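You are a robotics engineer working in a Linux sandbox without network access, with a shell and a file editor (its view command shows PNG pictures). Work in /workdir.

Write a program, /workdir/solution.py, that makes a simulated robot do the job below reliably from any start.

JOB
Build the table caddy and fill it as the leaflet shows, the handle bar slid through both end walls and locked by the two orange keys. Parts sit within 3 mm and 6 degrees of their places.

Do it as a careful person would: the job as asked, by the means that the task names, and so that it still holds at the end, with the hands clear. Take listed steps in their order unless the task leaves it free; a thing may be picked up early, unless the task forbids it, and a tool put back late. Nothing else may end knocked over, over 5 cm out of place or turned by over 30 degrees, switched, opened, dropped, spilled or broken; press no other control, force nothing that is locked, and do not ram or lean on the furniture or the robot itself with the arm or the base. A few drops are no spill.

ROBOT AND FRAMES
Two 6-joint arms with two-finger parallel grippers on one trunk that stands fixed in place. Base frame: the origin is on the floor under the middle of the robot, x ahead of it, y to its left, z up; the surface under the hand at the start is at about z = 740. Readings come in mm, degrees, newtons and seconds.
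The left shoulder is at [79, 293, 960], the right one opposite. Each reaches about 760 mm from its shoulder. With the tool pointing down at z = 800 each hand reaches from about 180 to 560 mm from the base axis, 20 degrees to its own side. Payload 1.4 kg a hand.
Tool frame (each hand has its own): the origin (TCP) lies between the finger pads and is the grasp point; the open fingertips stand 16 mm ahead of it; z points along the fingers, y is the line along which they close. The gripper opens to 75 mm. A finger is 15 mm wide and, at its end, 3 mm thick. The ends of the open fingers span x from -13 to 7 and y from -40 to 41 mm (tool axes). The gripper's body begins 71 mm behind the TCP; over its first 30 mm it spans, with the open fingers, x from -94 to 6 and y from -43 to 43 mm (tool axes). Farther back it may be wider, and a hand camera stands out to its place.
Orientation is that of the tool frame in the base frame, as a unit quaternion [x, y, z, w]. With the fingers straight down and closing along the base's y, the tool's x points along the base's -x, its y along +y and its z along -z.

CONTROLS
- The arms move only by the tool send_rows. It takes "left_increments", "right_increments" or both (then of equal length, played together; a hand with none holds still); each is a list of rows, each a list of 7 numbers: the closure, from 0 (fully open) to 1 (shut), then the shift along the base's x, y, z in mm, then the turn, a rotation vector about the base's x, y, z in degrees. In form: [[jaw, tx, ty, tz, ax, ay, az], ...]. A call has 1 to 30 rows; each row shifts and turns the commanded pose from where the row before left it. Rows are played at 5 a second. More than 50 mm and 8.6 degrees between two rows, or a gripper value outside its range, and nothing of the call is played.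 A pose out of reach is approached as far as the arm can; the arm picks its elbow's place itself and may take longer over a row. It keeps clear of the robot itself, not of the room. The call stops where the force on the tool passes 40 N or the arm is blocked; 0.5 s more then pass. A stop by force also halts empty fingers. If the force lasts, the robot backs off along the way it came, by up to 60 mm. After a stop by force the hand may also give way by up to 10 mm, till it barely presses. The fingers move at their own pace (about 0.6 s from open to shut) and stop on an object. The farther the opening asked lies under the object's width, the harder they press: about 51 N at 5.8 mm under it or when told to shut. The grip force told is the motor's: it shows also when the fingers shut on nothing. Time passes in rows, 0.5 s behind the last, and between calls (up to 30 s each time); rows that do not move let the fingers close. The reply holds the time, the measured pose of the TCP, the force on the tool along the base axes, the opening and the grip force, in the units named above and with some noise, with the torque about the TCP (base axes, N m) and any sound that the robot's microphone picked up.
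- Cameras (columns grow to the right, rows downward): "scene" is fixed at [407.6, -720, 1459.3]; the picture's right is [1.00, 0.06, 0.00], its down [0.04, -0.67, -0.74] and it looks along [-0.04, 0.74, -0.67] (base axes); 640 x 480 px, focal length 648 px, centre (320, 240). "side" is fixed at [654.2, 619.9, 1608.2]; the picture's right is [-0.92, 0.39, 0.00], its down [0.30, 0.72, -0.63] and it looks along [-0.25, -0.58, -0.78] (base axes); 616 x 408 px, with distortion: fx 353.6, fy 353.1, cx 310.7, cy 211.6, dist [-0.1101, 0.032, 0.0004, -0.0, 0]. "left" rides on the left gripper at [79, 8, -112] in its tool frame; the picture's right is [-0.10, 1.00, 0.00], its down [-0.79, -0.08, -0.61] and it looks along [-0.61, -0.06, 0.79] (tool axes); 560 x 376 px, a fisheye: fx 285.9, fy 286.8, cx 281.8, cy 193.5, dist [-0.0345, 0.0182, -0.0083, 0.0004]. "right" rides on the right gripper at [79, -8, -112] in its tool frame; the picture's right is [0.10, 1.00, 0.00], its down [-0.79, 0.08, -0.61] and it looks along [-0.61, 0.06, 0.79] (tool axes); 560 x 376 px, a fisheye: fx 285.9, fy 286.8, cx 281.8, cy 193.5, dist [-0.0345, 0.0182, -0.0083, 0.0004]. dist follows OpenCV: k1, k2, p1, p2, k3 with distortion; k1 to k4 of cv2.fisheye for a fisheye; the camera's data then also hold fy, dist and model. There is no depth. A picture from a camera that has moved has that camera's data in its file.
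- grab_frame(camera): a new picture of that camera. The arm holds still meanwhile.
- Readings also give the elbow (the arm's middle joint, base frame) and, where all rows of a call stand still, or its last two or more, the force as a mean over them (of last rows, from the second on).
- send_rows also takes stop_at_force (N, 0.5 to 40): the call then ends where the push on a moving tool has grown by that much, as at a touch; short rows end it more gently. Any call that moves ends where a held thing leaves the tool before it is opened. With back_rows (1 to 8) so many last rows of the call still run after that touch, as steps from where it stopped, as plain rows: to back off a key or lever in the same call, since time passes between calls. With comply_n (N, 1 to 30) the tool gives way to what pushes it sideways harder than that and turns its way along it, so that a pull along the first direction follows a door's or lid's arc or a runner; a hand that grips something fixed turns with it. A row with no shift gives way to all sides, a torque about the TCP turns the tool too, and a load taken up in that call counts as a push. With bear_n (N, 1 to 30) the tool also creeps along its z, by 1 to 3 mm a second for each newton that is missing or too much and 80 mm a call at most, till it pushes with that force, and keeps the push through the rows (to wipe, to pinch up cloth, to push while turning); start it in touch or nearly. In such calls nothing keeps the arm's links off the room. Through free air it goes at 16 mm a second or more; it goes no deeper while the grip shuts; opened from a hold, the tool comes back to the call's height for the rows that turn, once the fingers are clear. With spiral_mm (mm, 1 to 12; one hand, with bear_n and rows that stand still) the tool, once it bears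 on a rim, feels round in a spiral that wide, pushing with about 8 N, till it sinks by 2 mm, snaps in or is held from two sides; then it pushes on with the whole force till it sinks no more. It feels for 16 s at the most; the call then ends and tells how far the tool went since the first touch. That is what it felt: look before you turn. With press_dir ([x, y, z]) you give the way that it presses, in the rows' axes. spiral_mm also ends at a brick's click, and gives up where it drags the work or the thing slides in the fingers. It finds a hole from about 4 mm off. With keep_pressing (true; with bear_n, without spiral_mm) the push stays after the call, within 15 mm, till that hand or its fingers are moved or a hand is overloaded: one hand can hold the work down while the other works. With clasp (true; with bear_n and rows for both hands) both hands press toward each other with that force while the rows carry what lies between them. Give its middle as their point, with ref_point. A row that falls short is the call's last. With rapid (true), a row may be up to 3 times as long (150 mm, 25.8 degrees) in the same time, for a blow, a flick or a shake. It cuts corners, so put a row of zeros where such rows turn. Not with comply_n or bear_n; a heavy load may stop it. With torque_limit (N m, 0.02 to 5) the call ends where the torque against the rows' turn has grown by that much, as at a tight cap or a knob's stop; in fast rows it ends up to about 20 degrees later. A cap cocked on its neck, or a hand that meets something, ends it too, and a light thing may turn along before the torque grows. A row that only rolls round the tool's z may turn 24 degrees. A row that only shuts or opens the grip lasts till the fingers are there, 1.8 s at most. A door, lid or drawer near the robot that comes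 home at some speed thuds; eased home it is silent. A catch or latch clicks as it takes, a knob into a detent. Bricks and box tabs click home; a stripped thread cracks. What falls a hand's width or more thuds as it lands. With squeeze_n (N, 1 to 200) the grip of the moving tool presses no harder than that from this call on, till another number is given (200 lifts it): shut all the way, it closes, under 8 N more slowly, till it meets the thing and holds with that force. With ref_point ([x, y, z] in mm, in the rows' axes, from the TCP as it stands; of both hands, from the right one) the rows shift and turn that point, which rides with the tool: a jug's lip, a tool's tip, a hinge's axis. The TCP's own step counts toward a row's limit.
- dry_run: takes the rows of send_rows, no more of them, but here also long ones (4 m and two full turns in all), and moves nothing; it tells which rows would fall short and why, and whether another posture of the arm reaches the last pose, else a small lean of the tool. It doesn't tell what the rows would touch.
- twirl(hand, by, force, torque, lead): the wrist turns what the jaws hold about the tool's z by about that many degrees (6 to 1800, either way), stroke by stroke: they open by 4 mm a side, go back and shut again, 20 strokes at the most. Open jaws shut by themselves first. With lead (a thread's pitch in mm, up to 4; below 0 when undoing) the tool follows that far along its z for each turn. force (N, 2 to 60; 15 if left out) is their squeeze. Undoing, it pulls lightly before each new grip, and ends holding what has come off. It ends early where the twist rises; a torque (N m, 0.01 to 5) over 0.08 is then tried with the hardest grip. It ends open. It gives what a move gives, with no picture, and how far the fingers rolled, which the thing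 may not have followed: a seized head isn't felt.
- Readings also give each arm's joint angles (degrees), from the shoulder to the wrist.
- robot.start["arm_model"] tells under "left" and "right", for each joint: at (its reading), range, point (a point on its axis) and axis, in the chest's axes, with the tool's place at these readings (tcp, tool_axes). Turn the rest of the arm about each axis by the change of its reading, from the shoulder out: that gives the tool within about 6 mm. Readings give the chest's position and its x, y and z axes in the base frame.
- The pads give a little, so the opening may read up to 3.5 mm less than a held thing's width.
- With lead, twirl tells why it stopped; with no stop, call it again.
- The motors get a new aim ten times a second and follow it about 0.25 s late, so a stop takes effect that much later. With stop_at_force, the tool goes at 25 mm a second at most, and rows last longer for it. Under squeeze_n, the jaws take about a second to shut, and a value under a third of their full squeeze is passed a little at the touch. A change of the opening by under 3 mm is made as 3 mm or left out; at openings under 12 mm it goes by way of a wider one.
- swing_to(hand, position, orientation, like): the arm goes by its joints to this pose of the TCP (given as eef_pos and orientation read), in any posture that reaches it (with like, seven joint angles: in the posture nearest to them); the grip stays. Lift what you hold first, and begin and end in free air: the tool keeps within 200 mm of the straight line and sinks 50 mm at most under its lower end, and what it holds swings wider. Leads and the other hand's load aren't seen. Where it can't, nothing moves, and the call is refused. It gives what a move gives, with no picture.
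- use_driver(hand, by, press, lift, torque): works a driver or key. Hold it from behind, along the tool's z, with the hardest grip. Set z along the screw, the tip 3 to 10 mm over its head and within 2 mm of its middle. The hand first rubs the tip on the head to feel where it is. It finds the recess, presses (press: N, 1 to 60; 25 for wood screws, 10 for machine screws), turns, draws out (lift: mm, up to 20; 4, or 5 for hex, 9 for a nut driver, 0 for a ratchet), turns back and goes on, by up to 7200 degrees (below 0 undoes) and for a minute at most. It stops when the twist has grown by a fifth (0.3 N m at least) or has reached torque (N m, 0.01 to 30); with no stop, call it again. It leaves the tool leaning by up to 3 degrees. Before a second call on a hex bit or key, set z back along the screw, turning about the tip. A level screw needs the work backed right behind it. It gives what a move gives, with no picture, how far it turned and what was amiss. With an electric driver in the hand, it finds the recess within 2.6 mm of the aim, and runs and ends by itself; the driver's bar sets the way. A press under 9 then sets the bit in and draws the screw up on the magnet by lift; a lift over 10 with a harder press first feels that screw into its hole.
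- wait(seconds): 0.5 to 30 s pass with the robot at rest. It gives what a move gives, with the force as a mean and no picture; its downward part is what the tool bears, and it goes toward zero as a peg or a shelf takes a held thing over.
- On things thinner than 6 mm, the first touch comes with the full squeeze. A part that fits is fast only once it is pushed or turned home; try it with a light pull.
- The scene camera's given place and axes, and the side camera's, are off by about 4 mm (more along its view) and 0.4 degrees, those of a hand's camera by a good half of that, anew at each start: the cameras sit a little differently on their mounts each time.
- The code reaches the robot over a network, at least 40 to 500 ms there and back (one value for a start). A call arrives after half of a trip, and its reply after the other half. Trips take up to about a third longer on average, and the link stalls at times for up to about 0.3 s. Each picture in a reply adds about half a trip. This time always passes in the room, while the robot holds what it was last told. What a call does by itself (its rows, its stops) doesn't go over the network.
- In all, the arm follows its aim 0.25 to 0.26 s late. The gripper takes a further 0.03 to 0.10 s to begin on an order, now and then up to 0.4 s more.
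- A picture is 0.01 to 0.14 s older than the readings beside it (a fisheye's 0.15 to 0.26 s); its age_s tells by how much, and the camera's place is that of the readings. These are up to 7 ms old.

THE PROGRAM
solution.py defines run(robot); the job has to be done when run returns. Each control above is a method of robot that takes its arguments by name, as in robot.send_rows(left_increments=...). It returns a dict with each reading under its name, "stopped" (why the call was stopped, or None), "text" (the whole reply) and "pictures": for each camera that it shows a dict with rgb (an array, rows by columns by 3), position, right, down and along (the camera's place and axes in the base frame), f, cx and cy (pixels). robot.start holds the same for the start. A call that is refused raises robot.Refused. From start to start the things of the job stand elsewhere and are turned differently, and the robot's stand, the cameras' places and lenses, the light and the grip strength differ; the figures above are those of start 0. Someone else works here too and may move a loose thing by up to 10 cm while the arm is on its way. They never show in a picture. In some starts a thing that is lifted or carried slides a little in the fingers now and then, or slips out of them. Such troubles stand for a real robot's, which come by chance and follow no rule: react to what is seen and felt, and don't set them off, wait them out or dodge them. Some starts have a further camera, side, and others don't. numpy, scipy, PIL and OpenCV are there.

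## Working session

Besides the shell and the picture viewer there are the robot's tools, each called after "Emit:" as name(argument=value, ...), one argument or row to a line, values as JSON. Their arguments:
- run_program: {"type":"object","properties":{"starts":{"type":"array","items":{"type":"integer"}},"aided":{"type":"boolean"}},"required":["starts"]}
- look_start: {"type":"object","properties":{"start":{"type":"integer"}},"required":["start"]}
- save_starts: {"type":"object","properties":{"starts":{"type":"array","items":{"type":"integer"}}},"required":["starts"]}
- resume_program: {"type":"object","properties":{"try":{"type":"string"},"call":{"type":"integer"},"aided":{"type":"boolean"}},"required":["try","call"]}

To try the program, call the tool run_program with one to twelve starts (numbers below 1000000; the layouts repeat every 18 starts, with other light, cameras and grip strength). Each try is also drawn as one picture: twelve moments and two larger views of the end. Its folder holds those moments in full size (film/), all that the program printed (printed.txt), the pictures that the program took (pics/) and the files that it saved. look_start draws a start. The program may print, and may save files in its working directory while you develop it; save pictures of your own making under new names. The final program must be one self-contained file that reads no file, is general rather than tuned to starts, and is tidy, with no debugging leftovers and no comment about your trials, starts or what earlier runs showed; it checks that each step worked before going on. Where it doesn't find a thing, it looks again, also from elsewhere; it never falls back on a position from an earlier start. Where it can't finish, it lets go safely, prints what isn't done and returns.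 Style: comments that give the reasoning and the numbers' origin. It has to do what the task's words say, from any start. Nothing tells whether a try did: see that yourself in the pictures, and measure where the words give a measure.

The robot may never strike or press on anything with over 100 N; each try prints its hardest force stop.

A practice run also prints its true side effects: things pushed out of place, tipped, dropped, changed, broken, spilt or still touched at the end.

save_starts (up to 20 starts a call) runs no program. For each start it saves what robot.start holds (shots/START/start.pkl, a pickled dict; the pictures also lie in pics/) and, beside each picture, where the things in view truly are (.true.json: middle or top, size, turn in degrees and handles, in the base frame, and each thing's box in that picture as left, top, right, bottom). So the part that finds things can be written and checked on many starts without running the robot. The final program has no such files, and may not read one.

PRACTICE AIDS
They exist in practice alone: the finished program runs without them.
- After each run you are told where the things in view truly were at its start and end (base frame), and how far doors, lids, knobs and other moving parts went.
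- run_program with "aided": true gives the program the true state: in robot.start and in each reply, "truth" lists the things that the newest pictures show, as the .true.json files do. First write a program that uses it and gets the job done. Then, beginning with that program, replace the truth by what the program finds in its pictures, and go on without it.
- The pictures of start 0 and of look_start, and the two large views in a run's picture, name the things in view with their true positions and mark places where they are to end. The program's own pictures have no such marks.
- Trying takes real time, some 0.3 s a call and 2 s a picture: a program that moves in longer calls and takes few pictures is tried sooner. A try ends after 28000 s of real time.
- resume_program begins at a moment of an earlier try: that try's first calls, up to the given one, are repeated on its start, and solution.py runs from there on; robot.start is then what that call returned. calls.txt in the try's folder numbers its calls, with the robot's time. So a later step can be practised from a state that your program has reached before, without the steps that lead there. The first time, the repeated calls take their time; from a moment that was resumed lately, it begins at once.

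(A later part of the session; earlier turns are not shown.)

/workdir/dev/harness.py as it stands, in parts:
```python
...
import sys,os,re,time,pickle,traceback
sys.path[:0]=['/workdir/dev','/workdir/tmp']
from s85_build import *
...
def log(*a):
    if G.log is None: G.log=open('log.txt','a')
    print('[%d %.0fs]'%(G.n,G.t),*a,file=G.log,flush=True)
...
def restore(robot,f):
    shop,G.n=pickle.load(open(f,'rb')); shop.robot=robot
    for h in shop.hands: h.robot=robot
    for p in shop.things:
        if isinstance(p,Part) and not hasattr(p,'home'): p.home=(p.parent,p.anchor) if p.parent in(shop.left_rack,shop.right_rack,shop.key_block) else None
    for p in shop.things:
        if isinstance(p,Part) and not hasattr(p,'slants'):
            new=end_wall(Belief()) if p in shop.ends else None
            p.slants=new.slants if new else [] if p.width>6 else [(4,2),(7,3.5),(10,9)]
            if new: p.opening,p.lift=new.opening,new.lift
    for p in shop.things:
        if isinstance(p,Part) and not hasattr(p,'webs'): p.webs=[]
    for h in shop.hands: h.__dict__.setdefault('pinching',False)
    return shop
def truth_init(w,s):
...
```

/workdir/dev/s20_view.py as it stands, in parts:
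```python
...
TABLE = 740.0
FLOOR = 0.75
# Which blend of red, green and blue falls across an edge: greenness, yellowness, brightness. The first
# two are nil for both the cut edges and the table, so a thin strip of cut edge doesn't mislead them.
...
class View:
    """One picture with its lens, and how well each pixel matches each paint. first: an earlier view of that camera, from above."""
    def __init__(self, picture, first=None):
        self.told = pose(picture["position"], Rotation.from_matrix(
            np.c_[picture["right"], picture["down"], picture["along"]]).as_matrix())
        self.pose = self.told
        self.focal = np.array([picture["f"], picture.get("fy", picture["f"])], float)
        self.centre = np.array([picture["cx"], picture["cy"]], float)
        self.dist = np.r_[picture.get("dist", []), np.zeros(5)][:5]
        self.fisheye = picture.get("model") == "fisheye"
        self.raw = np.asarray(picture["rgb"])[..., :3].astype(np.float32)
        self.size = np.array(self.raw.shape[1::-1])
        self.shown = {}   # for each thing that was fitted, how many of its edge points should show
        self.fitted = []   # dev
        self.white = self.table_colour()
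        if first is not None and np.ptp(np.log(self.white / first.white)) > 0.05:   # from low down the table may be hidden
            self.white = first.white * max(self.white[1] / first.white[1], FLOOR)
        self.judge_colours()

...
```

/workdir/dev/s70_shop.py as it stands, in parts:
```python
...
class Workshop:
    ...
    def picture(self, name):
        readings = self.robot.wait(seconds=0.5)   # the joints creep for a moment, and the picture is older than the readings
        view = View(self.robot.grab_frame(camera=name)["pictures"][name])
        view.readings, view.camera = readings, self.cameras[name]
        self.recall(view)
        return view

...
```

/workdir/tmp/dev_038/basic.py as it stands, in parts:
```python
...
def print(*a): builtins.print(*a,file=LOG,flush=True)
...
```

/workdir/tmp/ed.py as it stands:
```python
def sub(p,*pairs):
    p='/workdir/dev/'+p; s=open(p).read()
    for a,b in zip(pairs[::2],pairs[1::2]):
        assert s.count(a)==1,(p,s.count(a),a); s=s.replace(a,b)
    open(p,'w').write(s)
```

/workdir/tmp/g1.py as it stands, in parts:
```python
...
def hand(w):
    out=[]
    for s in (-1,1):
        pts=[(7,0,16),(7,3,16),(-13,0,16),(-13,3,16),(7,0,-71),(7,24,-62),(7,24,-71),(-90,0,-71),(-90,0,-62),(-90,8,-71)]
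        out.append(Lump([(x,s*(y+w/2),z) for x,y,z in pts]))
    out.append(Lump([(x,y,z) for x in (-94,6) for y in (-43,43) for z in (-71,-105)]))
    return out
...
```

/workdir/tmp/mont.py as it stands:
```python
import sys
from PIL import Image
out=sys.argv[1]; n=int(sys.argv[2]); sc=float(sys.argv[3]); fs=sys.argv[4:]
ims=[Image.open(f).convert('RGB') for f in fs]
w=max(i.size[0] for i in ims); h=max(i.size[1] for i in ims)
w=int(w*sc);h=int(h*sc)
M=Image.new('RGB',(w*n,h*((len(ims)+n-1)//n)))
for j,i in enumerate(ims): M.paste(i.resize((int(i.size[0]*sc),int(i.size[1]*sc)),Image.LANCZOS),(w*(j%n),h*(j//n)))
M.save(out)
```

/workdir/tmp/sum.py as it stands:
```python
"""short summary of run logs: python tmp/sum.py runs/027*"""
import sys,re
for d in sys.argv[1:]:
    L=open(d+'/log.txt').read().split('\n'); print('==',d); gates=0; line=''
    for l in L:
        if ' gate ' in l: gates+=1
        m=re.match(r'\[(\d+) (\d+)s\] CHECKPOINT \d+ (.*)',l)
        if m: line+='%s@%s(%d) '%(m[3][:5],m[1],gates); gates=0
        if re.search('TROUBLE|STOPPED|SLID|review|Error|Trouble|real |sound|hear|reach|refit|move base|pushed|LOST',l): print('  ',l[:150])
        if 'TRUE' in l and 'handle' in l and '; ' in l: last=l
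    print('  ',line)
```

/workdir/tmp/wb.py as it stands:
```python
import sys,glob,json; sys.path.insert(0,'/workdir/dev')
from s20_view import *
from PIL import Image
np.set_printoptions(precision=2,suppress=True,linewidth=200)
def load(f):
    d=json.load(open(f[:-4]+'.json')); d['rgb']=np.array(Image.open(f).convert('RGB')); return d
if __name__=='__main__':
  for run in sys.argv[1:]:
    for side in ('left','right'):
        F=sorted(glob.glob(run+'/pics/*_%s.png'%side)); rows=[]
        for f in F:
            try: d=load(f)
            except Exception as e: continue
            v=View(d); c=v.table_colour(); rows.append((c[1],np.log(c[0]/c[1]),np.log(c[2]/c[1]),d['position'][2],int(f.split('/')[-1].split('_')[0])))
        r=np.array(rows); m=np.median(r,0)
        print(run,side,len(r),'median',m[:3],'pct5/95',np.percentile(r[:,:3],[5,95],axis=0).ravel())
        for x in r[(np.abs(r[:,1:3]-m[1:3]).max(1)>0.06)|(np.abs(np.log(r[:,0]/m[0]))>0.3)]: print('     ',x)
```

```bash
cd /workdir; export OMP_NUM_THREADS=1; python - <<'EOF'
import sys; sys.path.insert(0,'/workdir/tmp')
from ed import sub
sub('s20_view.py','''        if first is not None and np.ptp(np.log(self.white / first.white)) > 0.05:   # from low down the table may be hidden
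            self.white = first.white * max(self.white[1] / first.white[1], FLOOR)
''','''        if first is not None:   # from low down the table may be hidden or in shadow; the camera's tint and exposure hardly change
            self.white = first.white * max(self.white[1] / first.white[1], 0.9)
''','FLOOR = 0.75\n','')
EOF
cat > tmp/wb3.py <<'EOF'
import sys,glob,json; sys.path[:0]=['/workdir/dev','/workdir/tmp']
from wb import *
for run in sorted(glob.glob('runs/0[234]*')):
    out=[]
    for side in ('left','right'):
        F=sorted(glob.glob(run+'/pics/*_%s.png'%side))
        if len(F)<30 or '000_' not in F[0]: continue
        W=np.array([View(load(f)).white for f in F[:1]+F[1::len(F)//8]])
        r=np.log(W[0])-np.median(np.log(W[1:]),0); t=np.log(W/W[:,1:2]); out+=[r[1],*(t[0]-np.median(t[1:],0))[::2]]
    if out: print(run,np.round(out,2))
EOF
python tmp/wb3.py; grep -n "lens" dev/s*.py dev/harness.py tmp/fake.py
```

```text
runs/020_start4 [ 0.    0.01 -0.01  0.07 -0.    0.  ]
runs/024_start0 [ 0.11  0.01 -0.   -0.05  0.   -0.  ]
runs/024_start1 [-0.11 -0.    0.01 -0.12  0.    0.01]
runs/026_start3 [ 0.27 -0.01  0.01  0.15 -0.    0.01]
runs/026_start5 [ 0.02 -0.    0.    0.23 -0.   -0.01]
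runs/027_start2 [ 0.06  0.   -0.    0.07 -0.   -0.  ]
runs/027_start3 [ 0.21 -0.    0.    0.04  0.    0.  ]
runs/027_start6 [ 0.07 -0.    0.    0.21 -0.   -0.  ]
runs/027_start7 [ 0.07 -0.    0.    0.01 -0.    0.  ]
runs/028_start10 [0.02 0.   0.01]
runs/028_start11 [ 0.05 -0.01  0.    0.02 -0.    0.01]
runs/028_start3 [ 0.17  0.   -0.   -0.01  0.   -0.  ]
runs/028_start6 [ 0.    0.    0.    0.23  0.01 -0.  ]
runs/028_start8 [-0.02 -0.    0.01  0.08 -0.    0.02]
runs/028_start9 [ 0.1  -0.    0.01  0.05 -0.    0.  ]
runs/031_start20 [0.14 0.   0.  ]
runs/031_start21 [ 0.02 -0.    0.   -0.01 -0.   -0.  ]
runs/031_start22 [-0.08  0.01 -0.  ]
runs/031_start23 [ 0.01 -0.    0.01  0.03 -0.    0.  ]
runs/032_start12 [-0.02 -0.    0.    0.1   0.    0.01]
runs/032_start13 [-0.07  0.01 -0.    0.    0.01  0.  ]
runs/032_start14 [ 0.12 -0.01  0.    0.08 -0.    0.  ]
runs/032_start15 [ 0.12 -0.    0.02 -0.05  0.    0.02]
runs/032_start16 [-0.03  0.   -0.01  0.14  0.    0.01]
runs/032_start17 [ 0.08 -0.    0.   -0.02 -0.    0.  ]
runs/037_start24 [ 0.12  0.    0.01  0.    0.   -0.  ]
runs/037_start28 [ 0.18  0.    0.    0.19 -0.    0.01]
runs/037_start30 [ 0.06  0.    0.    0.11 -0.    0.01]
runs/038_start24 [ 0.08 -0.02  0.01  0.03 -0.    0.  ]
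runs/038_start31 [ 0.1   0.    0.    0.11 -0.    0.  ]
runs/038_start35 [ 0.09  0.   -0.    0.08 -0.01  0.01]
runs/038_start39 [ 0.03 -0.   -0.    0.09 -0.    0.  ]
runs/039_start20 [-0.06 -0.   -0.  ]
runs/039_start21 [ 0.02 -0.    0.    0.02 -0.01 -0.  ]
runs/039_start22 [-0.11  0.01 -0.    0.    0.    0.  ]
runs/039_start23 [ 0.01 -0.    0.   -0.02  0.    0.  ]
runs/045_start42 [ 0.1  -0.    0.01 -0.    0.    0.  ]
runs/045_start45 [-0.01  0.   -0.01  0.04 -0.01  0.  ]
runs/045_start48 [ 0.01  0.01 -0.01  0.06 -0.01  0.01]
runs/045_start49 [-0.06  0.   -0.01  0.01  0.   -0.  ]
dev/s20_view.py:16:    """One picture with its lens, and how well each pixel matches each paint. first: an earlier view of that camera, from above."""
dev/s20_view.py:192:        """Where the light is half the inner colour: a lens blurs linear light, which makes bright things look larger."""
dev/s50_hand.py:25:        self.lens = View(start["pictures"][side])
dev/s50_hand.py:26:        self.camera = Frame(belief).attach(self.tool, inv(self.aim) @ self.lens.told, free(2.5, 0.3))
dev/s70_shop.py:168:        view = copy.copy(hand.lens)
dev/harness.py:49:    for h in shop.hands: h.lens.__dict__.update(source=None,raw=None,image=None,match=None,warm=None,cool=None,bright=None)
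```

```bash
cd /workdir; export OMP_NUM_THREADS=1; python - <<'EOF'
import sys; sys.path.insert(0,'/workdir/tmp')
from ed import sub
sub('s20_view.py','first.white[1], 0.9)','first.white[1], 0.85)')
sub('s70_shop.py','''        view = View(self.robot.grab_frame(camera=name)["pictures"][name])
''','''        first = next((hand.lens for hand in self.hands if hand.side == name), None)
        view = View(self.robot.grab_frame(camera=name)["pictures"][name], first)
''')
sub('harness.py','''    for h in shop.hands: h.__dict__.setdefault('pinching',False)
''','''    for h in shop.hands:
        h.__dict__.setdefault('pinching',False)
        if not hasattr(h.lens,'white'):
            from wb import load
            h.lens.white=View(load(os.path.dirname(f)+'/../pics/000_%s.png'%h.side)).white
''')
EOF
cat dev/s75_scout.py
```

```text
from s70_shop import *

# ---------------------------------------------------------------- finding things

# Angles from which the hands' cameras overlook the table between them, the fingers well above all that stands on it.
LOOKOUTS = {"left": [(15, 0, 75, 85, 0, 10), (-30, 5, 72, 83, 0, -20), (-5, -10, 90, 100, 0, 0)],
            "right": [(35, 5, 72, 83, 0, 20), (0, 0, 75, 85, 0, 0), (15, -10, 90, 100, 0, 10)]}


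class Scout(Workshop):
    front = AREA[0, 0, 0]   # x of the table's near edge

    def family(self, thing):
        return [thing] + [other for other in self.things if other.parent is thing]

    def searchable(self, name):
        view = self.picture(name)
        view.prepare_search(self.robot_bodies())
        return view

    def overlook(self, hands, jitter):
        """Pictures from the lookouts, each moved at random by up to `jitter` degrees, and from the scene camera."""
        views = []
        for hand in hands:
            for q in LOOKOUTS[hand.side]:
                q = q + jitter * self.rng.uniform(-1, 1, 6) * (1, 0.3, 0.3, 0.6, 1, 2)
                self.go(hand, np.clip(q, *(hand.chain.limits + (3, -3)).T))
                views.append(self.searchable(hand.side))
                self.sight_fingertips(hand, views[-1])
                self.refine(views[-1])
        return views + [self.searchable("scene")]

    def bears_out(self, thing, views):
        """Fit a thing with all that stands in it. Gives the share of its edges found."""
        found = shown = 0
        for view in views:
            for member, share in self.refine(view, self.family(thing)).items():
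                found, shown = found + share * view.shown[member], shown + view.shown[member]
            if found < SEEN * shown:
                break
        return found / (shown + 100)   # a few edges prove little

    def try_guesses(self, thing, views, guesses, best=0.4):
        """Check the first few guesses in all pictures and keep the best, if a share above `best` of its edges is found.

        A guess is a pose, with the view that shows it level there, or with None if it may lie anyhow."""
        belief = self.belief
        before = kept = belief.x.copy(), belief.cov.copy(), thing.anchor
        tried = []
        for view, place in guesses:
            fresh = not any(np.linalg.norm(gap(place, other)) < 15 for other in tried)
            if fresh and len(tried) < 8 and (best < 0.62 or view is None):
                tried.append(place)
                belief.x, belief.cov = before[0].copy(), before[1].copy()
                if view is None:
                    thing.attach(None, place, free(3, 3))
                else:
                    self.recall(view)
                    thing.spot(place, flat(5, 4), view.camera, place[2, 3])
                share = self.bears_out(thing, sorted(views, key=lambda other: (other is not view, np.linalg.norm(gap(other.pose, place)[0]))))
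                self.note("   guess", thing.name, place[:3, 3], round(yaw_of(place)), round(share, 2))
                if share > best:
                    best, kept = share, (belief.x.copy(), belief.cov.copy(), thing.anchor)
        belief.x, belief.cov, thing.anchor = kept
        self.recall(views[-1])
        return kept is not before

    def find_plate(self, thing, height, views, allowed):
        """Search for something flat that lies at this height."""
        sheets = [part for part in self.family(thing)[1:] if not part.round]
        bodies = [(thing.shape, pose((0, 0, height)))] + [(part.shape, pose((0, 0, height)) @ part.local()) for part in sheets]
        for view in views:
            self.recall(view)
        return self.try_guesses(thing, views, [(view, shifted(place, height * Z)) for _, view, place in stencil_guesses(views, bodies, allowed)])

    def turn_base(self, views):
        """The bare base is square but for its slots: turn it by a quarter if they then fall on dark streaks with wood on both sides."""
        lines = np.array([[(x, y + across, 0) for across in (-11, -2, 0, 2, 11)] for x in (-33, -28, -23, 23, 28, 33) for y in (-PITCH, 0, PITCH)])
        streaks = np.zeros(2)
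        for view in views:
            self.recall(view)
            at = view.pixels([put(self.base.pose() @ level(0, 0, 0, yaw), lines) for yaw in (0, 90)])
            light, wood = view.lookup(view.bright[None], 0, at), view.lookup(view.match, WOOD, at) * view.inside(at)
            streaks += np.sum(soft(light[..., 1:-1].min(2) / light[..., ::4].min(2), 0.9, 0.6) * wood[..., ::4].min(2), 1)
        self.note("   slots", streaks)
        if streaks[1] > 2 * streaks[0] + 2:
            self.base.attach(None, self.base.pose() @ level(0, 0, 0, 90), flat(3, 1))
            for view in views:
                self.refine(view, [self.base])

    def find_bottle(self, part, views, allowed):
        for view in views:
            self.recall(view)
        others = self.bodies([part])
        middles = np.c_[AREA[allowed], np.full(allowed.sum(), TABLE + 12)]
        allowed = allowed.copy()
        allowed[allowed] = room_around(middles[:, None], np.zeros(1), others) > 11.9
        guesses = bottle_guesses(views, part.shape, allowed, others, 3)
        self.note("   guess", part.name, [(round(score, 2), place[:2, 3]) for score, place in guesses])
        score, place = guesses[0]
        if score < 0.3:
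            return False
        part.attach(None, place, flat(3, 0))
        for view in views:
            self.refine(view, [part])
        return True

    def survey(self):
        """Find everything; what isn't found is looked for again from other places."""
        views = []
        for jitter in (0, 10, 15, 15):
            views = views[-7:] + self.overlook(self.hands, jitter)
            for thing, height in ((self.right_rack, 18), (self.left_rack, 18), (self.key_block, 24), (self.base, 12), (self.bar, 18)):
                if not thing.known():
                    self.find_plate(thing, TABLE + height, views, AREA[..., 0] > self.front)
            if self.base.known():
                self.turn_base(views)
            if self.bar.known():
                self.cradle.attach(None, self.bar.pose(), EXACT)
            if self.right_rack.known() and self.left_rack.known():
                for view in views:
                    self.recall(view)
                self.front = table_front(views, min(put(place @ shape.axes, shape.corners)[:, 0].min() for shape, place in self.bodies()) + 10)[0]
                for part in self.bottles:
                    if not part.known():
                        self.find_bottle(part, views, (AREA[..., 0] > self.front + 15) & (AREA[..., 0] < self.right_rack.pose()[0, 3] + 200))
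            missing = [thing.name for thing in self.things if not thing.known()]
            if not missing:
                return
        raise Trouble("can't find the " + ", ".join(missing))

    def relocate(self, thing, views):
        """Search round a loose thing's last place: someone may have moved it by up to 10 cm."""
        last = thing.pose()
        allowed = (np.linalg.norm(AREA - last[:2, 3], axis=2) < 135) & (AREA[..., 0] > self.front)
        if thing in self.bottles:
            return self.find_bottle(thing, views, allowed)
        found = self.find_plate(thing, last[2, 3], views, allowed)
        # of the ways round that look much the same, the one nearest to the last holds
        turned = yaw_of(thing.pose()) - yaw_of(last)
        back = wrap(turned, 90 if self.family(thing) == [self.base] else 180) - turned
        if abs(back) > 1:
            thing.attach(None, thing.pose() @ level(0, 0, 0, back), flat(2, 1))
            self.refine(views[0], self.family(thing))
        return found

    def find_fallen(self, part, views):
        """Search for a part that may lie anyhow near where it was last seen. It may also have stayed there, or dropped back."""
        for view in views:
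            self.recall(view)
        known, middle = self.bodies([part]), put(part.shape.axes, part.shape.box.mean(0))
        looks = (lambda places: bottle_scores(views, part.shape, places, known)) if part.round else plate_scorer(views, part.shape, known)

        def score(places):
            middles = put_all(places, [middle])
            return looks(places) * (middles[:, 0, 0] > self.front) * (room_around(middles, np.zeros(1), known, far=20) > 16 * part.round - 4)

        guesses = fallen_guesses(part.shape, score, [place for place in (part.last_seen, part.taken_from) if place is not None], self.rng)
        if not self.try_guesses(part, views, [(None, place) for place in guesses], 0.1 if part.shape.paint == WHITE else 0.35):
            return False
        place = part.pose()
        if part.home and part.upright() and np.linalg.norm(put(place, middle) - put(part.home[0].pose() @ part.home[1], middle)) < 8:
            part.stand_in(*part.home)
        elif not part.round:
            self.settle_sheet(part)
        elif place[2, 2] > 0.98:
            part.attach(None, pose(put(place, 60 * Z) - 60 * Z), np.array([2, 2, 1, 0, 0, 0]))
        else:
            across = unit(np.cross(Z, place[:3, 2]))
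            part.attach(None, pose(place[:3, 3], np.c_[np.cross(across, place[:3, 2]), across, place[:3, 2]]), free(1.5, 1.5))
        return True

    def settle_sheet(self, part):
        """The tilt of a narrow part is hard to see from afar. If it may lie flat on the table, it is taken to."""
        place, shape = part.pose(), part.shape
        if part is self.bar and place[2, 2] < 0:   # it is the same on both faces, and its grips are reckoned from above
            place = place @ pose(r=rot(X, 180))
            part.attach(None, place, free(1, 1))
        lying = part.lying(place)
        if np.abs(put(lying @ shape.axes, shape.corners) - put(place @ shape.axes, shape.corners)).max() < 4.5:
            part.attach(None, lying, EXACT).loosen(np.array([1.5, 1.5, 0.7, 0.3, 0.3, 1.5]), pose(lying[:3, 3]))

    def recover(self, thing):
        """Look for a part that was dropped or isn't where it should be, from all lookouts and again from others."""
        moved = thing.known() and thing in (self.base, self.bar, *self.bottles) and thing.upright()
        if thing.known():
            thing.last_seen = thing.pose()
        for jitter in (0, 10, 15):
            views = self.overlook([hand for hand in self.hands if hand.load is None], jitter)
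            self.keep(views)   # dev
            if (moved and self.relocate(thing, views)) or (thing is not self.base and self.find_fallen(thing, views)):
                return
        raise Trouble(f"can't find the {thing.name}")

    def look(self, hand):
        """Refine all that this hand's camera sees, and follow up what should show but doesn't. Gives each visible thing's support."""
        self.view = view = self.picture(hand.side)
        support = self.refine(view)
        for thing in [self.base] + self.bottles:
            if thing.parent is None and support.get(thing, 1) < SEEN and view.shown[thing] > 30 and thing.upright():
                view.prepare_search(self.robot_bodies())
                if self.relocate(thing, [view, self.searchable("scene")]):
                    support[thing] = 1.0
        if support.get(self.base, 0) > SEEN and self.family(self.base) == [self.base]:
            self.turn_base([view])
        return support
```

Emit:
run_program(
  starts=[40,46,52,53],
)

```text
start 40: the program ran to its end; ended at 973 s after 591 calls; force stops 0; side effects: none; picture: runs/046_start40/film.png
truly, at the start (base frame, mm): caddy base middle [339.0, 7.0, 746.0], turned 180.0 degrees; side wall middle [425.0, 200.0, 778.0], turned -90.0 degrees; side wall middle [515.0, 200.0, 778.0], turned -90.0 degrees; tabbed divider middle [470.0, 200.0, 778.0], turned -90.0 degrees; cross divider middle [425.0, -205.0, 770.0], turned -90.0 degrees; end wall middle [470.0, -205.0, 815.0], turned -90.0 degrees; end wall middle [515.0, -205.0, 815.0], turned -90.0 degrees; handle bar middle [325.0, -180.0, 758.0], turned -90.0 degrees; orange key middle [363.0, -345.0, 770.0], turned -90.0 degrees; orange key middle [407.0, -345.0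, 770.0], turned -90.0 degrees; salt shaker middle [255.0, 155.0, 780.0], turned 157.0 degrees; pepper shaker middle [354.0, 388.0, 780.0], turned 113.0 degrees; sauce bottle middle [256.0, 274.0, 791.0], turned 112.0 degrees; mustard bottle middle [429.0, 376.0, 791.0], turned -60.0 degrees
truly, at the end (base frame, mm): caddy base middle [338.0, 7.0, 746.0], turned 180.0 degrees; side wall middle [338.0, 63.0, 772.0], turned 0.0 degrees; side wall middle [338.0, -49.0, 772.0], turned 0.0 degrees; tabbed divider middle [338.0, 7.0, 772.0], turned 0.0 degrees; cross divider middle [338.0, 7.0, 776.0], turned -90.0 degrees; end wall middle [282.0, 7.0, 821.0], turned -90.0 degrees; end wall middle [394.0, 7.0, 821.0], turned -90.0 degrees; handle bar middle [337.0, 7.0, 877.0], turned -180.0 degrees; orange key middle [400.0, 7.0, 886.0], turned 90.0 degrees; orange key middle [275.0, 6.0, 886.0], turned 90.0 degrees; salt shaker middle [366.0, 34.0, 792.0], turned -99.0 degrees; pepper shaker middle [311.0, 36.0, 792.0], turned 127.0 degrees; sauce bottle middle [364.0, -21.0, 803.0], turned -23.0 degrees; mustard bottle middle [310.0, -22.0, 803.0], turned -91.0 degrees; red letter v middle [365.0, -590.0, 783.0], turned -90.0 degrees
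The caddy is built and filled.

start 46: the program ran to its end; ended at 1002 s after 602 calls; force stops 0; side effects: none; picture: runs/046_start46/film.png
truly, at the start (base frame, mm): caddy base middle [297.0, 120.0, 746.0], turned 24.0 degrees; side wall middle [425.0, 300.0, 778.0], turned -90.0 degrees; side wall middle [515.0, 300.0, 778.0], turned -90.0 degrees; tabbed divider middle [470.0, 300.0, 778.0], turned -90.0 degrees; cross divider middle [425.0, -105.0, 770.0], turned -90.0 degrees; end wall middle [470.0, -105.0, 815.0], turned -90.0 degrees; end wall middle [515.0, -105.0, 815.0], turned -90.0 degrees; handle bar middle [325.0, -80.0, 758.0], turned -90.0 degrees; orange key middle [363.0, -245.0, 770.0], turned -90.0 degrees; orange key middle [407.0, -245.0, 770.0], turned -90.0 degrees; salt shaker middle [493.0, 164.0, 780.0], turned -96.0 degrees; pepper shaker middle [270.0, 263.0, 780.0], turned 23.0 degrees; sauce bottle middle [441.0, 68.0, 791.0], turned -76.0 degrees; mustard bottle middle [350.0, 343.0, 791.0], turned 119.0 degrees
truly, at the end (base frame, mm): caddy base middle [297.0, 121.0, 746.0], turned 23.0 degrees; side wall middle [275.0, 172.0, 772.0], turned 24.0 degrees; side wall middle [319.0, 69.0, 772.0], turned 24.0 degrees; tabbed divider middle [297.0, 121.0, 772.0], turned 24.0 degrees; cross divider middle [297.0, 121.0, 776.0], turned -67.0 degrees; end wall middle [246.0, 98.0, 821.0], turned -66.0 degrees; end wall middle [349.0, 143.0, 821.0], turned -66.0 degrees; handle bar middle [296.0, 120.0, 877.0], turned 24.0 degrees; orange key middle [354.0, 146.0, 886.0], turned -67.0 degrees; orange key middle [239.0, 96.0, 886.0], turned -66.0 degrees; salt shaker middle [313.0, 157.0, 792.0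], turned -102.0 degrees; pepper shaker middle [261.0, 134.0, 792.0], turned 92.0 degrees; sauce bottle middle [333.0, 105.0, 803.0], turned -97.0 degrees; mustard bottle middle [281.0, 84.0, 803.0], turned 37.0 degrees; red letter v middle [365.0, -490.0, 783.0], turned -90.0 degrees; red letter i middle [425.0, -490.0, 783.0], turned -90.0 degrees
The caddy is built and filled.

start 52: the program ran to its end; ended at 1129 s after 701 calls; force stops 0; side effects: none; picture: runs/046_start52/film.png
truly, at the start (base frame, mm): caddy base middle [370.0, 70.0, 746.0], turned -174.0 degrees; side wall middle [425.0, 300.0, 778.0], turned -90.0 degrees; side wall middle [515.0, 300.0, 778.0], turned -90.0 degrees; tabbed divider middle [470.0, 300.0, 778.0], turned -90.0 degrees; cross divider middle [425.0, -105.0, 770.0], turned -90.0 degrees; end wall middle [470.0, -105.0, 815.0], turned -90.0 degrees; end wall middle [515.0, -105.0, 815.0], turned -90.0 degrees; handle bar middle [325.0, -80.0, 758.0], turned -90.0 degrees; orange key middle [363.0, -245.0, 770.0], turned -90.0 degrees; orange key middle [407.0, -245.0, 770.0], turned -90.0 degrees; salt shaker middle [248.0, -100.0, 780.0], turned -163.0 degrees; pepper shaker middle [246.0, 223.0, 780.0], turned 130.0 degrees; sauce bottle middle [351.0, 392.0, 791.0], turned 55.0 degrees; mustard bottle middle [500.0, 499.0, 791.0], turned 3.0 degrees
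truly, at the end (base frame, mm): caddy base middle [279.0, 90.0, 746.0], turned -163.0 degrees; side wall middle [263.0, 143.0, 772.0], turned -163.0 degrees; side wall middle [295.0, 36.0, 772.0], turned -163.0 degrees; tabbed divider middle [279.0, 90.0, 772.0], turned -163.0 degrees; cross divider middle [278.0, 90.0, 776.0], turned -74.0 degrees; end wall middle [225.0, 73.0, 821.0], turned -73.0 degrees; end wall middle [332.0, 105.0, 821.0], turned -74.0 degrees; handle bar middle [279.0, 90.0, 877.0], turned 17.0 degrees; orange key middle [219.0, 72.0, 886.0], turned -73.0 degrees; orange key middle [339.0, 108.0, 886.0], turned 107.0 degrees; salt shaker middle [297.0, 124.0, 792.0], turned -131.0 degrees; pepper shaker middle [244.0, 109.0, 792.0], turned -154.0 degrees; sauce bottle middle [313.0, 71.0, 803.0], turned -18.0 degrees; mustard bottle middle [260.0, 54.0, 803.0], turned -146.0 degrees; red letter v middle [365.0, -490.0, 783.0], turned -90.0 degrees; red letter i middle [425.0, -490.0, 783.0], turned -90.0 degrees
The caddy is built and filled.

start 53: the program ran to its end; ended at 1161 s after 601 calls; force stops 0; side effects: none; picture: runs/046_start53/film.png
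truly, at the start (base frame, mm): caddy base middle [442.0, 91.0, 746.0], turned 120.0 degrees; side wall middle [525.0, 300.0, 778.0], turned -90.0 degrees; side wall middle [615.0, 300.0, 778.0], turned -90.0 degrees; tabbed divider middle [570.0, 300.0, 778.0], turned -90.0 degrees; cross divider middle [525.0, -105.0, 770.0], turned -90.0 degrees; end wall middle [570.0, -105.0, 815.0], turned -90.0 degrees; end wall middle [615.0, -105.0, 815.0], turned -90.0 degrees; handle bar middle [425.0, -80.0, 758.0], turned -90.0 degrees; orange key middle [463.0, -245.0, 770.0], turned -90.0 degrees; orange key middle [507.0, -245.0, 770.0], turned -90.0 degrees; salt shaker middle [615.0, 115.0, 780.0], turned 86.0 degrees; pepper shaker middle [503.0, 500.0, 780.0], turned -168.0 degrees; sauce bottle middle [353.0, 328.0, 791.0], turned 92.0 degrees; mustard bottle middle [341.0, 413.0, 791.0], turned 169.0 degrees; red letter v middle [465.0, -490.0, 783.0], turned -90.0 degrees; red letter s middle [465.0, -550.0, 783.0], turned -90.0 degrees
truly, at the end (base frame, mm): caddy base middle [382.0, 94.0, 746.0], turned 120.0 degrees; side wall middle [333.0, 67.0, 772.0], turned 120.0 degrees; side wall middle [430.0, 122.0, 772.0], turned -60.0 degrees; tabbed divider middle [382.0, 94.0, 772.0], turned 120.0 degrees; cross divider middle [382.0, 94.0, 776.0], turned -150.0 degrees; end wall middle [409.0, 46.0, 821.0], turned -150.0 degrees; end wall middle [354.0, 143.0, 821.0], turned -150.0 degrees; handle bar middle [381.0, 96.0, 877.0], turned -61.0 degrees; orange key middle [412.0, 41.0, 886.0], turned 30.0 degrees; orange key middle [351.0, 150.0, 886.0], turned 30.0 degrees; salt shaker middle [343.0, 104.0, 792.0], turned -4.0 degrees; pepper shaker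 middle [371.0, 56.0, 792.0], turned 132.0 degrees; sauce bottle middle [393.0, 133.0, 803.0], turned 166.0 degrees; mustard bottle middle [420.0, 83.0, 803.0], turned 123.0 degrees; red letter v middle [465.0, -490.0, 783.0], turned -90.0 degrees
The caddy is built and filled.
```

```bash
cd /workdir; cat > tmp/j046.txt <<'EOF'
40: base 338 7 746 180; side 338 63 772 0; side 338 -49 772 0; tabb 338 7 772 0; cros 338 7 776 -90; end 282 7 821 -90; end 394 7 821 -90; hand 337 7 877 -180; key 400 7 886 90; key 275 6 886 90; salt 366 34 792 0; pepp 311 36 792 0; sauc 364 -21 803 0; must 310 -22 803 0
46: base 297 121 746 23.5; side 275 172 772 24; side 319 69 772 24; tabb 297 121 772 24; cros 297 121 776 -67; end 246 98 821 -66; end 349 143 821 -66; hand 296 120 877 24; key 354 146 886 -67; key 239 96 886 -66; salt 313 157 792 0; pepp 261 134 792 0; sauc 333 105 803 0; must 281 84 803 0
52: base 279 90 746 -163; side 263 143 772 -163; side 295 36 772 -163; tabb 279 90 772 -163; cros 278 90 776 -74; end 225 73 821 -73; end 332 105 821 -74; hand 279 90 877 17; key 219 72 886 -73; key 339 108 886 107; salt 297 124 792 0; pepp 244 109 792 0; sauc 313 71 803 0; must 260 54 803 0
53: base 382 94 746 120; side 333 67 772 120; side 430 122 772 -60; tabb 382 94 772 120; cros 382 94 776 -150; end 409 46 821 -150; end 354 143 821 -150; hand 381 96 877 -61; key 412 41 886 30; key 351 150 886 30; salt 343 104 792 0; pepp 371 56 792 0; sauc 393 133 803 0; must 420 83 803 0
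EOF
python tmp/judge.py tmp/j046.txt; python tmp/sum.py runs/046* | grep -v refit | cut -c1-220
```

```text
40 OK   13 parts, worst 2.0 mm 0 deg | pepp 1.4 sauc 2.0
46 OK   13 parts, worst 1.6 mm 0 deg | hand 1.3 salt 1.6 pepp 1.6 sauc 1.5 must 1.5
52 OK   13 parts, worst 1.2 mm 1 deg | end 1.2
53 OK   13 parts, worst 2.0 mm 1 deg | hand 2.0 key 1.7 key 1.5
== runs/046_start40
   [202 355s]    SLID [-0.83 -0.01 -1.81  0.03 -0.65  0.01]
   [293 511s]    SLID [-1.11  0.14 -2.13 -0.27  0.18 -0.04]
   [524 862s] pushed 4.2 [ 0.47  0.19  0.67  0.01  0.24 -0.06] [ -0.57  -0.08 124.58] 0.3 2.1
   [529 868s] pushed 3.1 [ 0.48  0.22  0.53 -0.17 -0.45 -0.19] [  2.2   -0.01 124.62] 1.4 0.5
   [574 937s] pushed -2.9 [-0.55 -0.55  0.82  0.07  0.34 -0.36] [  0.4    0.29 124.71] 1.7 -0.2
   [587 962s] review 0.7 [0.2  0.27 0.1  0.4  0.07 0.11]
   [591 973s] real 1128 s
   surve@20(0) base@20(0) side @51(1) tabbe@81(1) side @111(1) cross@151(2) salt @183(1) peppe@217(1) sauce@276(1) musta@307(1) end w@346(2) end w@387(2) handl@476(2) key@536(2) key@587(1) 
== runs/046_start46
   [168 300s] TROUBLE missed the salt shaker
   [190 346s]    SLID [-3.52 -0.01 -1.49 -0.32 -0.07  0.01]
   [231 403s]    SLID [-4.07 -0.12  0.25  0.06  2.01  0.  ]
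   [543 899s] pushed -6.6 [-0.49 -0.32  1.57  0.05 -0.27 -0.07] [ -0.53  -0.12 124.87] 2.0 -0.5
   [548 905s] pushed -3.0 [-0.11 -0.33  1.61  0.15 -0.12 -0.24] [  1.61  -0.05 124.75] 0.4 1.5
   [598 989s] review -0.3 [0.19 0.24 0.11 0.35 0.07 0.1 ]
   [602 1002s] real 1124 s
   surve@20(0) base@20(0) side @50(1) tabbe@89(2) side @122(1) cross@160(2) salt @206(1) peppe@254(1) sauce@292(1) musta@341(1) end w@384(2) end w@426(2) handl@510(2) key@555(1) key@598(1) 
== runs/046_start52
   [20 26s] move base left [-26.  -68.7  12. ] [ 1. -0.  0.] [280.5  92. ] -164.99999999999997 20
   [152 253s] TROUBLE the left hand ran into something F [3.1, 2.3, 17.4]
   [158 267s] TROUBLE the left hand ran into something F [0.9, 0.9, 19.9]
   [173 289s]    SLID [-0.9   0.01 10.78  0.05 -1.63 -0.01]
   [274 453s] TROUBLE the pepper shaker was moved
   [290 480s] TROUBLE the pepper shaker was moved
   [319 530s]    SLID [-6.26 -0.09 -0.15 -0.04  0.07 -0.02]
   [636 1028s] pushed 6.3 [ 0.53 -0.15  1.28  0.19  0.21  0.14] [ -0.09   0.12 124.57] 0.1 1.4
   [641 1033s] pushed 2.4 [ 0.41 -0.13  0.92  0.24  0.51  0.19] [  1.64   0.1  124.54] 1.6 0.3
   [684 1093s] pushed -2.0 [-0.16 -0.09  2.27  0.04  0.23  0.06] [ -0.24  -0.25 124.58] 0.6 1.2
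   [697 1118s] review -0.0 [0.15 0.22 0.11 0.4  0.07 0.1 ]
   [701 1129s] real 1287 s
   surve@20(0) base@39(0) side @74(1) tabbe@136(3) side @183(1) cross@224(2) salt @262(1) peppe@335(1) sauce@369(1) musta@404(1) end w@444(2) end w@489(2) handl@585(3) key@648(2) key@697(1) 
== runs/046_start53
   [20 32s] move base left [-26.  -68.7  12. ] [-1.  0.  0.] [376.5  92. ] -59.99999999999999 12
   [254 508s]    SLID [-2.15  0.06  0.11 -0.14 -0.74  0.  ]
   [389 767s]    SLID [-0.34  0.09  5.5   0.12 -0.21 -0.07]
   [541 1035s] pushed -2.9 [ 0.63  0.24  1.87  0.39 -0.3  -0.51] [ -2.24   0.21 124.54] 0.6 1.0
   [584 1117s] pushed 2.6 [-0.12 -0.15  1.18 -0.01  0.13  0.33] [ -1.59   0.17 124.34] 1.4 1.2
   [597 1147s] review -1.0 [0.14 0.22 0.1  0.37 0.07 0.11]
   [601 1160s] real 1202 s
   surve@20(0) base@35(0) side @65(1) tabbe@94(1) side @123(1) cross@159(2) salt @198(1) peppe@234(1) sauce@271(1) musta@304(1) end w@349(2) end w@417(2) handl@498(2) key@548(1) key@597(1) 
```

```bash
cd /workdir; sed -n '/^\[160 .*CHECK/,/^\[206/p' runs/046_start46/log.txt | cut -c1-200; echo; sed -n '/^\[136 .*CHECK/,/^\[183/p' runs/046_start52/log.txt | cut -c1-200; echo; sed -n '/^\[262 .*CHECK/,/^\[335/p' runs/046_start52/log.txt | cut -c1-220
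```

```text
[160 284s] CHECKPOINT 160 cross divider
[160 284s] salt shaker left [-1.51  0.4  82.33] [ 0.15 -0.04 -0.99]
[164 292s]   look l leftra:78 rightr:94 keyblo:100 base:92 sidewa:98 endwal:88 endwal:78 saltsh:77 sauceb:56 
[167 297s]   look l leftra:100 rightr:100 base:100 sidewa:92 endwal:90 endwal:77 saltsh:61 sauceb:51 
[168 300s]    shut 35.8
[168 300s] TROUBLE missed the salt shaker
[173 314s] salt shaker left [-1.51  0.4  82.33] [ 0.15 -0.04 -0.99]
[177 321s]   look l leftra:86 rightr:98 keyblo:100 base:92 sidewa:98 endwal:92 endwal:80 saltsh:39 sauceb:52 
[180 325s]   look l leftra:100 rightr:100 base:100 sidewa:100 endwal:96 endwal:76 saltsh:47 sauceb:46 
[182 330s]    shut 34.2
[188 344s]   look r leftra:90 rightr:100 base:93 sidewa:81 tabbed:85 sidewa:83 crossd:76 endwal:88 pepper:90 sauceb:44 handle:89 saltsh:55 
[190 346s]   look l leftra:100 rightr:96 keyblo:96 base:96 sidewa:66 tabbed:89 sidewa:72 crossd:71 saltsh:56 pepper:90 sauceb:72 mustar:57 handle:88 key:82 key:89 
[190 346s]    SLID [-3.52 -0.01 -1.49 -0.32 -0.07  0.01]
[192 350s] gate 48 [-0.3  -0.32 51.17  0.01 -0.07 -0.1 ] [ 0.12 -0.07 42.22 -0.09  0.16  0.02] F [0.4, 0.0, -0.3]
[196 354s]   look r leftra:95 rightr:100 base:95 sidewa:76 tabbed:87 sidewa:86 crossd:76 endwal:96 saltsh:87 pepper:92 sauceb:32 handle:89 
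[198 356s]   look l leftra:98 rightr:98 keyblo:100 base:97 sidewa:67 tabbed:85 sidewa:83 crossd:80 saltsh:70 pepper:75 sauceb:41 mustar:36 handle:82 key:89 key:92 
[199 358s] down [0.07 1.02 1.16 0.06 0.08 0.26] F [-1.2, 0.0, -0.5]
[200 359s] down [ 0.16 -0.46  1.39  0.08  0.   -0.06] F [2.1, -0.7, -1.3]
[204 364s]   look l leftra:99 rightr:98 keyblo:97 base:99 sidewa:73 tabbed:91 sidewa:83 crossd:77 pepper:57 sauceb:78 mustar:60 handle:85 key:88 key:91 saltsh:76 
[206 366s]   look r leftra:97 rightr:100 base:95 sidewa:75 tabbed:81 sidewa:84 crossd:72 endwal:88 saltsh:38 pepper:83 sauceb:33 mustar:64 handle:89 

[136 218s] CHECKPOINT 136 tabbed divider
[136 218s] side wall left [ 0.  0. 31.] [ 0.  0. -1.]
[140 225s]   look l leftra:69 sauceb:58 mustar:41 sidewa:96 
[143 230s]   look l leftra:76 sauceb:56 sidewa:88 
[146 234s]    shut 5.2
[152 253s] TROUBLE the left hand ran into something F [3.1, 2.3, 17.4]
[158 267s] TROUBLE the left hand ran into something F [0.9, 0.9, 19.9]
[169 285s]    guess salt shaker [(0.3, array([233., -39.])), (0.13, array([254., -74.])), (0.12, array([ 366. , -168.5]))]
[169 285s]   look r leftra:100 rightr:100 keyblo:100 base:67 sidewa:55 tabbed:87 crossd:90 endwal:78 saltsh:100 pepper:73 sauceb:100 handle:93 key:100 sidewa:63 
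[173 289s]    guess pepper shaker [(0.43, array([247. , 223.5])), (0.27, array([240. , 188.5])), (0.07, array([268. , 258.5]))]
[173 289s]   look l leftra:99 rightr:98 keyblo:100 base:94 sidewa:82 tabbed:98 sidewa:68 crossd:91 endwal:61 saltsh:84 pepper:100 sauceb:85 mustar:83 handle:89 key:100 
[173 289s]    SLID [-0.9   0.01 10.78  0.05 -1.63 -0.01]
[175 293s] gate 8.5 [ 0.11  0.19 12.82 -0.05 -0.04 -0.01] [-0.22  0.07  3.79  0.06 -0.21 -0.05] F [-0.6, 0.8, 0.8]
[176 294s] home [ 0.09  0.08  0.21 -0.04 -0.13 -0.05] F [-1.6, 1.3, 14.2]
[181 301s]   look l leftra:99 rightr:98 keyblo:100 base:99 sidewa:75 tabbed:98 crossd:91 endwal:74 endwal:92 saltsh:87 pepper:39 sauceb:82 mustar:85 handle:94 key:92 sidewa:77 
[183 303s]   look r leftra:97 rightr:100 keyblo:100 base:90 sidewa:55 tabbed:92 sidewa:66 crossd:89 endwal:92 saltsh:77 pepper:67 sauceb:89 mustar:70 handle:90 key:100 

[262 435s] CHECKPOINT 262 salt shaker
[262 435s] pepper shaker left [ 0.    0.   82.45] [ 0.  0. -1.]
[268 445s]    guess pepper shaker [(0.5, array([250.5, 223.5])), (0.18, array([212., 213.])), (0.13, array([226., 178.]))]
[268 445s]   look l leftra:100 base:89 sidewa:64 tabbed:82 sidewa:70 crossd:12 saltsh:82 pepper:100 sauceb:29 
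[274 453s]    guess pepper shaker [(0.44, array([250.5, 227. ])), (0.26, array([212., 220.])), (0.13, array([201.5, 265.5]))]
[274 453s]   look l leftra:100 base:83 sidewa:71 tabbed:87 crossd:5 saltsh:81 pepper:100 sauceb:0 
[274 453s] TROUBLE the pepper shaker was moved
[278 464s] pepper shaker left [ 0.    0.   82.45] [ 0.  0. -1.]
[284 472s]    guess pepper shaker [(0.39, array([247. , 237.5])), (0.25, array([208.5, 230.5])), (0.17, array([222.5, 185. ]))]
[284 472s]   look l leftra:100 base:77 sidewa:59 tabbed:88 sidewa:73 crossd:8 saltsh:85 pepper:100 sauceb:26 
[290 480s]    guess pepper shaker [(0.34, array([250.5, 227. ])), (0.19, array([208.5, 230.5])), (0.15, array([289. , 216.5]))]
[290 480s]   look l leftra:100 base:53 sidewa:70 crossd:5 saltsh:80 sauceb:4 pepper:100 
[290 480s] TROUBLE the pepper shaker was moved
[294 488s] pepper shaker left [ 0.    0.   82.45] [ 0.  0. -1.]
[300 497s]    guess pepper shaker [(0.48, array([247. , 230.5])), (0.22, array([212., 227.])), (0.18, array([226. , 188.5]))]
[300 497s]   look l leftra:100 base:88 sidewa:60 tabbed:96 sidewa:75 crossd:8 saltsh:85 pepper:100 sauceb:26 
[306 505s]    guess pepper shaker [(0.37, array([250.5, 230.5])), (0.27, array([208.5, 237.5])), (0.17, array([285.5, 216.5]))]
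[306 505s]   look l leftra:100 base:62 sidewa:67 tabbed:88 crossd:0 saltsh:83 sauceb:0 pepper:100 
[310 512s]    shut 33.6
[317 528s]   look r leftra:84 base:48 sidewa:46 tabbed:90 sidewa:86 crossd:65 saltsh:67 sauceb:44 mustar:60 pepper:54 
[319 530s]   look l leftra:100 rightr:98 base:94 sidewa:41 tabbed:86 sidewa:73 crossd:85 endwal:70 endwal:81 saltsh:25 pepper:41 sauceb:84 mustar:93 handle:88 
[319 530s]    SLID [-6.26 -0.09 -0.15 -0.04  0.07 -0.02]
[322 536s] gate 48 [ 0.47 -0.5  52.03 -0.03 -0.    0.1 ] [ 0.71 -0.06 42.33  0.06  0.05  0.18] F [0.1, -0.1, -0.1]
[325 539s]   look r leftra:7 base:58 sidewa:44 tabbed:86 sidewa:85 crossd:72 saltsh:76 pepper:50 sauceb:58 mustar:72 
[327 541s]   look l leftra:100 rightr:100 base:94 sidewa:40 tabbed:75 sidewa:73 crossd:84 endwal:75 endwal:81 saltsh:62 pepper:22 sauceb:85 mustar:90 handle:93 
[328 544s] down [-0.29  1.01  1.46  0.17  0.12 -0.  ] F [-0.8, -0.5, -0.1]
[329 545s] down [-0.5   0.3   1.5   0.04  0.14 -0.02] F [0.7, 0.5, 0.1]
[333 550s]   look l leftra:96 rightr:100 base:91 sidewa:41 tabbed:71 sidewa:77 crossd:66 endwal:69 endwal:68 saltsh:64 sauceb:90 mustar:86 handle:88 pepper:34 
[335 552s]   look r leftra:8 base:47 sidewa:40 tabbed:83 sidewa:88 crossd:78 saltsh:73 pepper:71 sauceb:25 mustar:54 
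```

```bash
cd /workdir; grep -n "SHAKER\|SQUEEZER" dev/s10_shapes.py; python tmp/mont.py tmp/m.png 2 0.62 runs/046_start52/ov/268.png runs/046_start52/ov/290.png runs/046_start46/ov/167.png runs/046_start46/ov/180.png; grep -n "entry" dev/s*.py | cut -c1-200; grep -h "shut 3[3-9]\|shut 2[0-9]\|shut 3[0-2]" runs/04[56]*/log.txt runs/038*/log.txt | awk '{print $NF}' | sort -n | tr '\n' ' '
```

```text
206:SHAKER = [[(19, 0), (21, 2.5), (21, 60), (16, 66)], [(17, 66), (17, 75.5), (12, 79.5), (5, 81)]]
207:SQUEEZER = [[(19, 0), (21, 2.5), (21, 68), (14, 76)], [(15, 76), (15, 84.5), (4, 86)], [(4, 86), (1.5, 102)]]
dev/s60_plan.py:145:    def __init__(self, belief, name, shape, width, spots, standoff, lift, entry, leans=range(-72, 73, 8), force=200):
dev/s60_plan.py:147:        lift: how far up it is clear of its rack; entry: how far from its seat it is clear of the caddy; force: the squeeze."""
dev/s60_plan.py:149:        self.width, self.standoff, self.lift, self.entry, self.force = width, standoff, lift, entry, force
dev/s60_plan.py:238:    rise = (part.entry + 12) * (seats[..., :3, :3] @ part.way_out(grips)[:, None, :, None])[..., 0]
dev/s80_hold.py:232:        self.go(hand, hand.solve(seat.tool(part, (part.entry + 12) * out)))
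dev/s82_site.py:90:        return [site for _, site in sorted(found, key=lambda entry: entry[0])]
dev/s85_build.py:82:        if part.entry > gates[0] + 5:
28.7 28.8 28.8 28.8 28.8 28.8 28.8 28.8 28.8 28.9 28.9 29.0 29.0 29.0 29.0 29.0 29.0 29.0 29.0 29.0 29.0 29.0 29.0 29.0 29.0 29.0 29.0 29.0 29.1 29.1 29.2 29.3 29.5 33.5 33.6 33.6 33.6 33.6 33.8 33.8 33.8 33.8 33.8 33.8 33.8 33.8 33.8 33.9 33.9 33.9 33.9 33.9 34.0 34.0 34.0 34.0 34.0 34.1 34.1 34.1 34.1 34.2 34.3 34.4 34.5 34.6 34.7 35.0 35.8 
```

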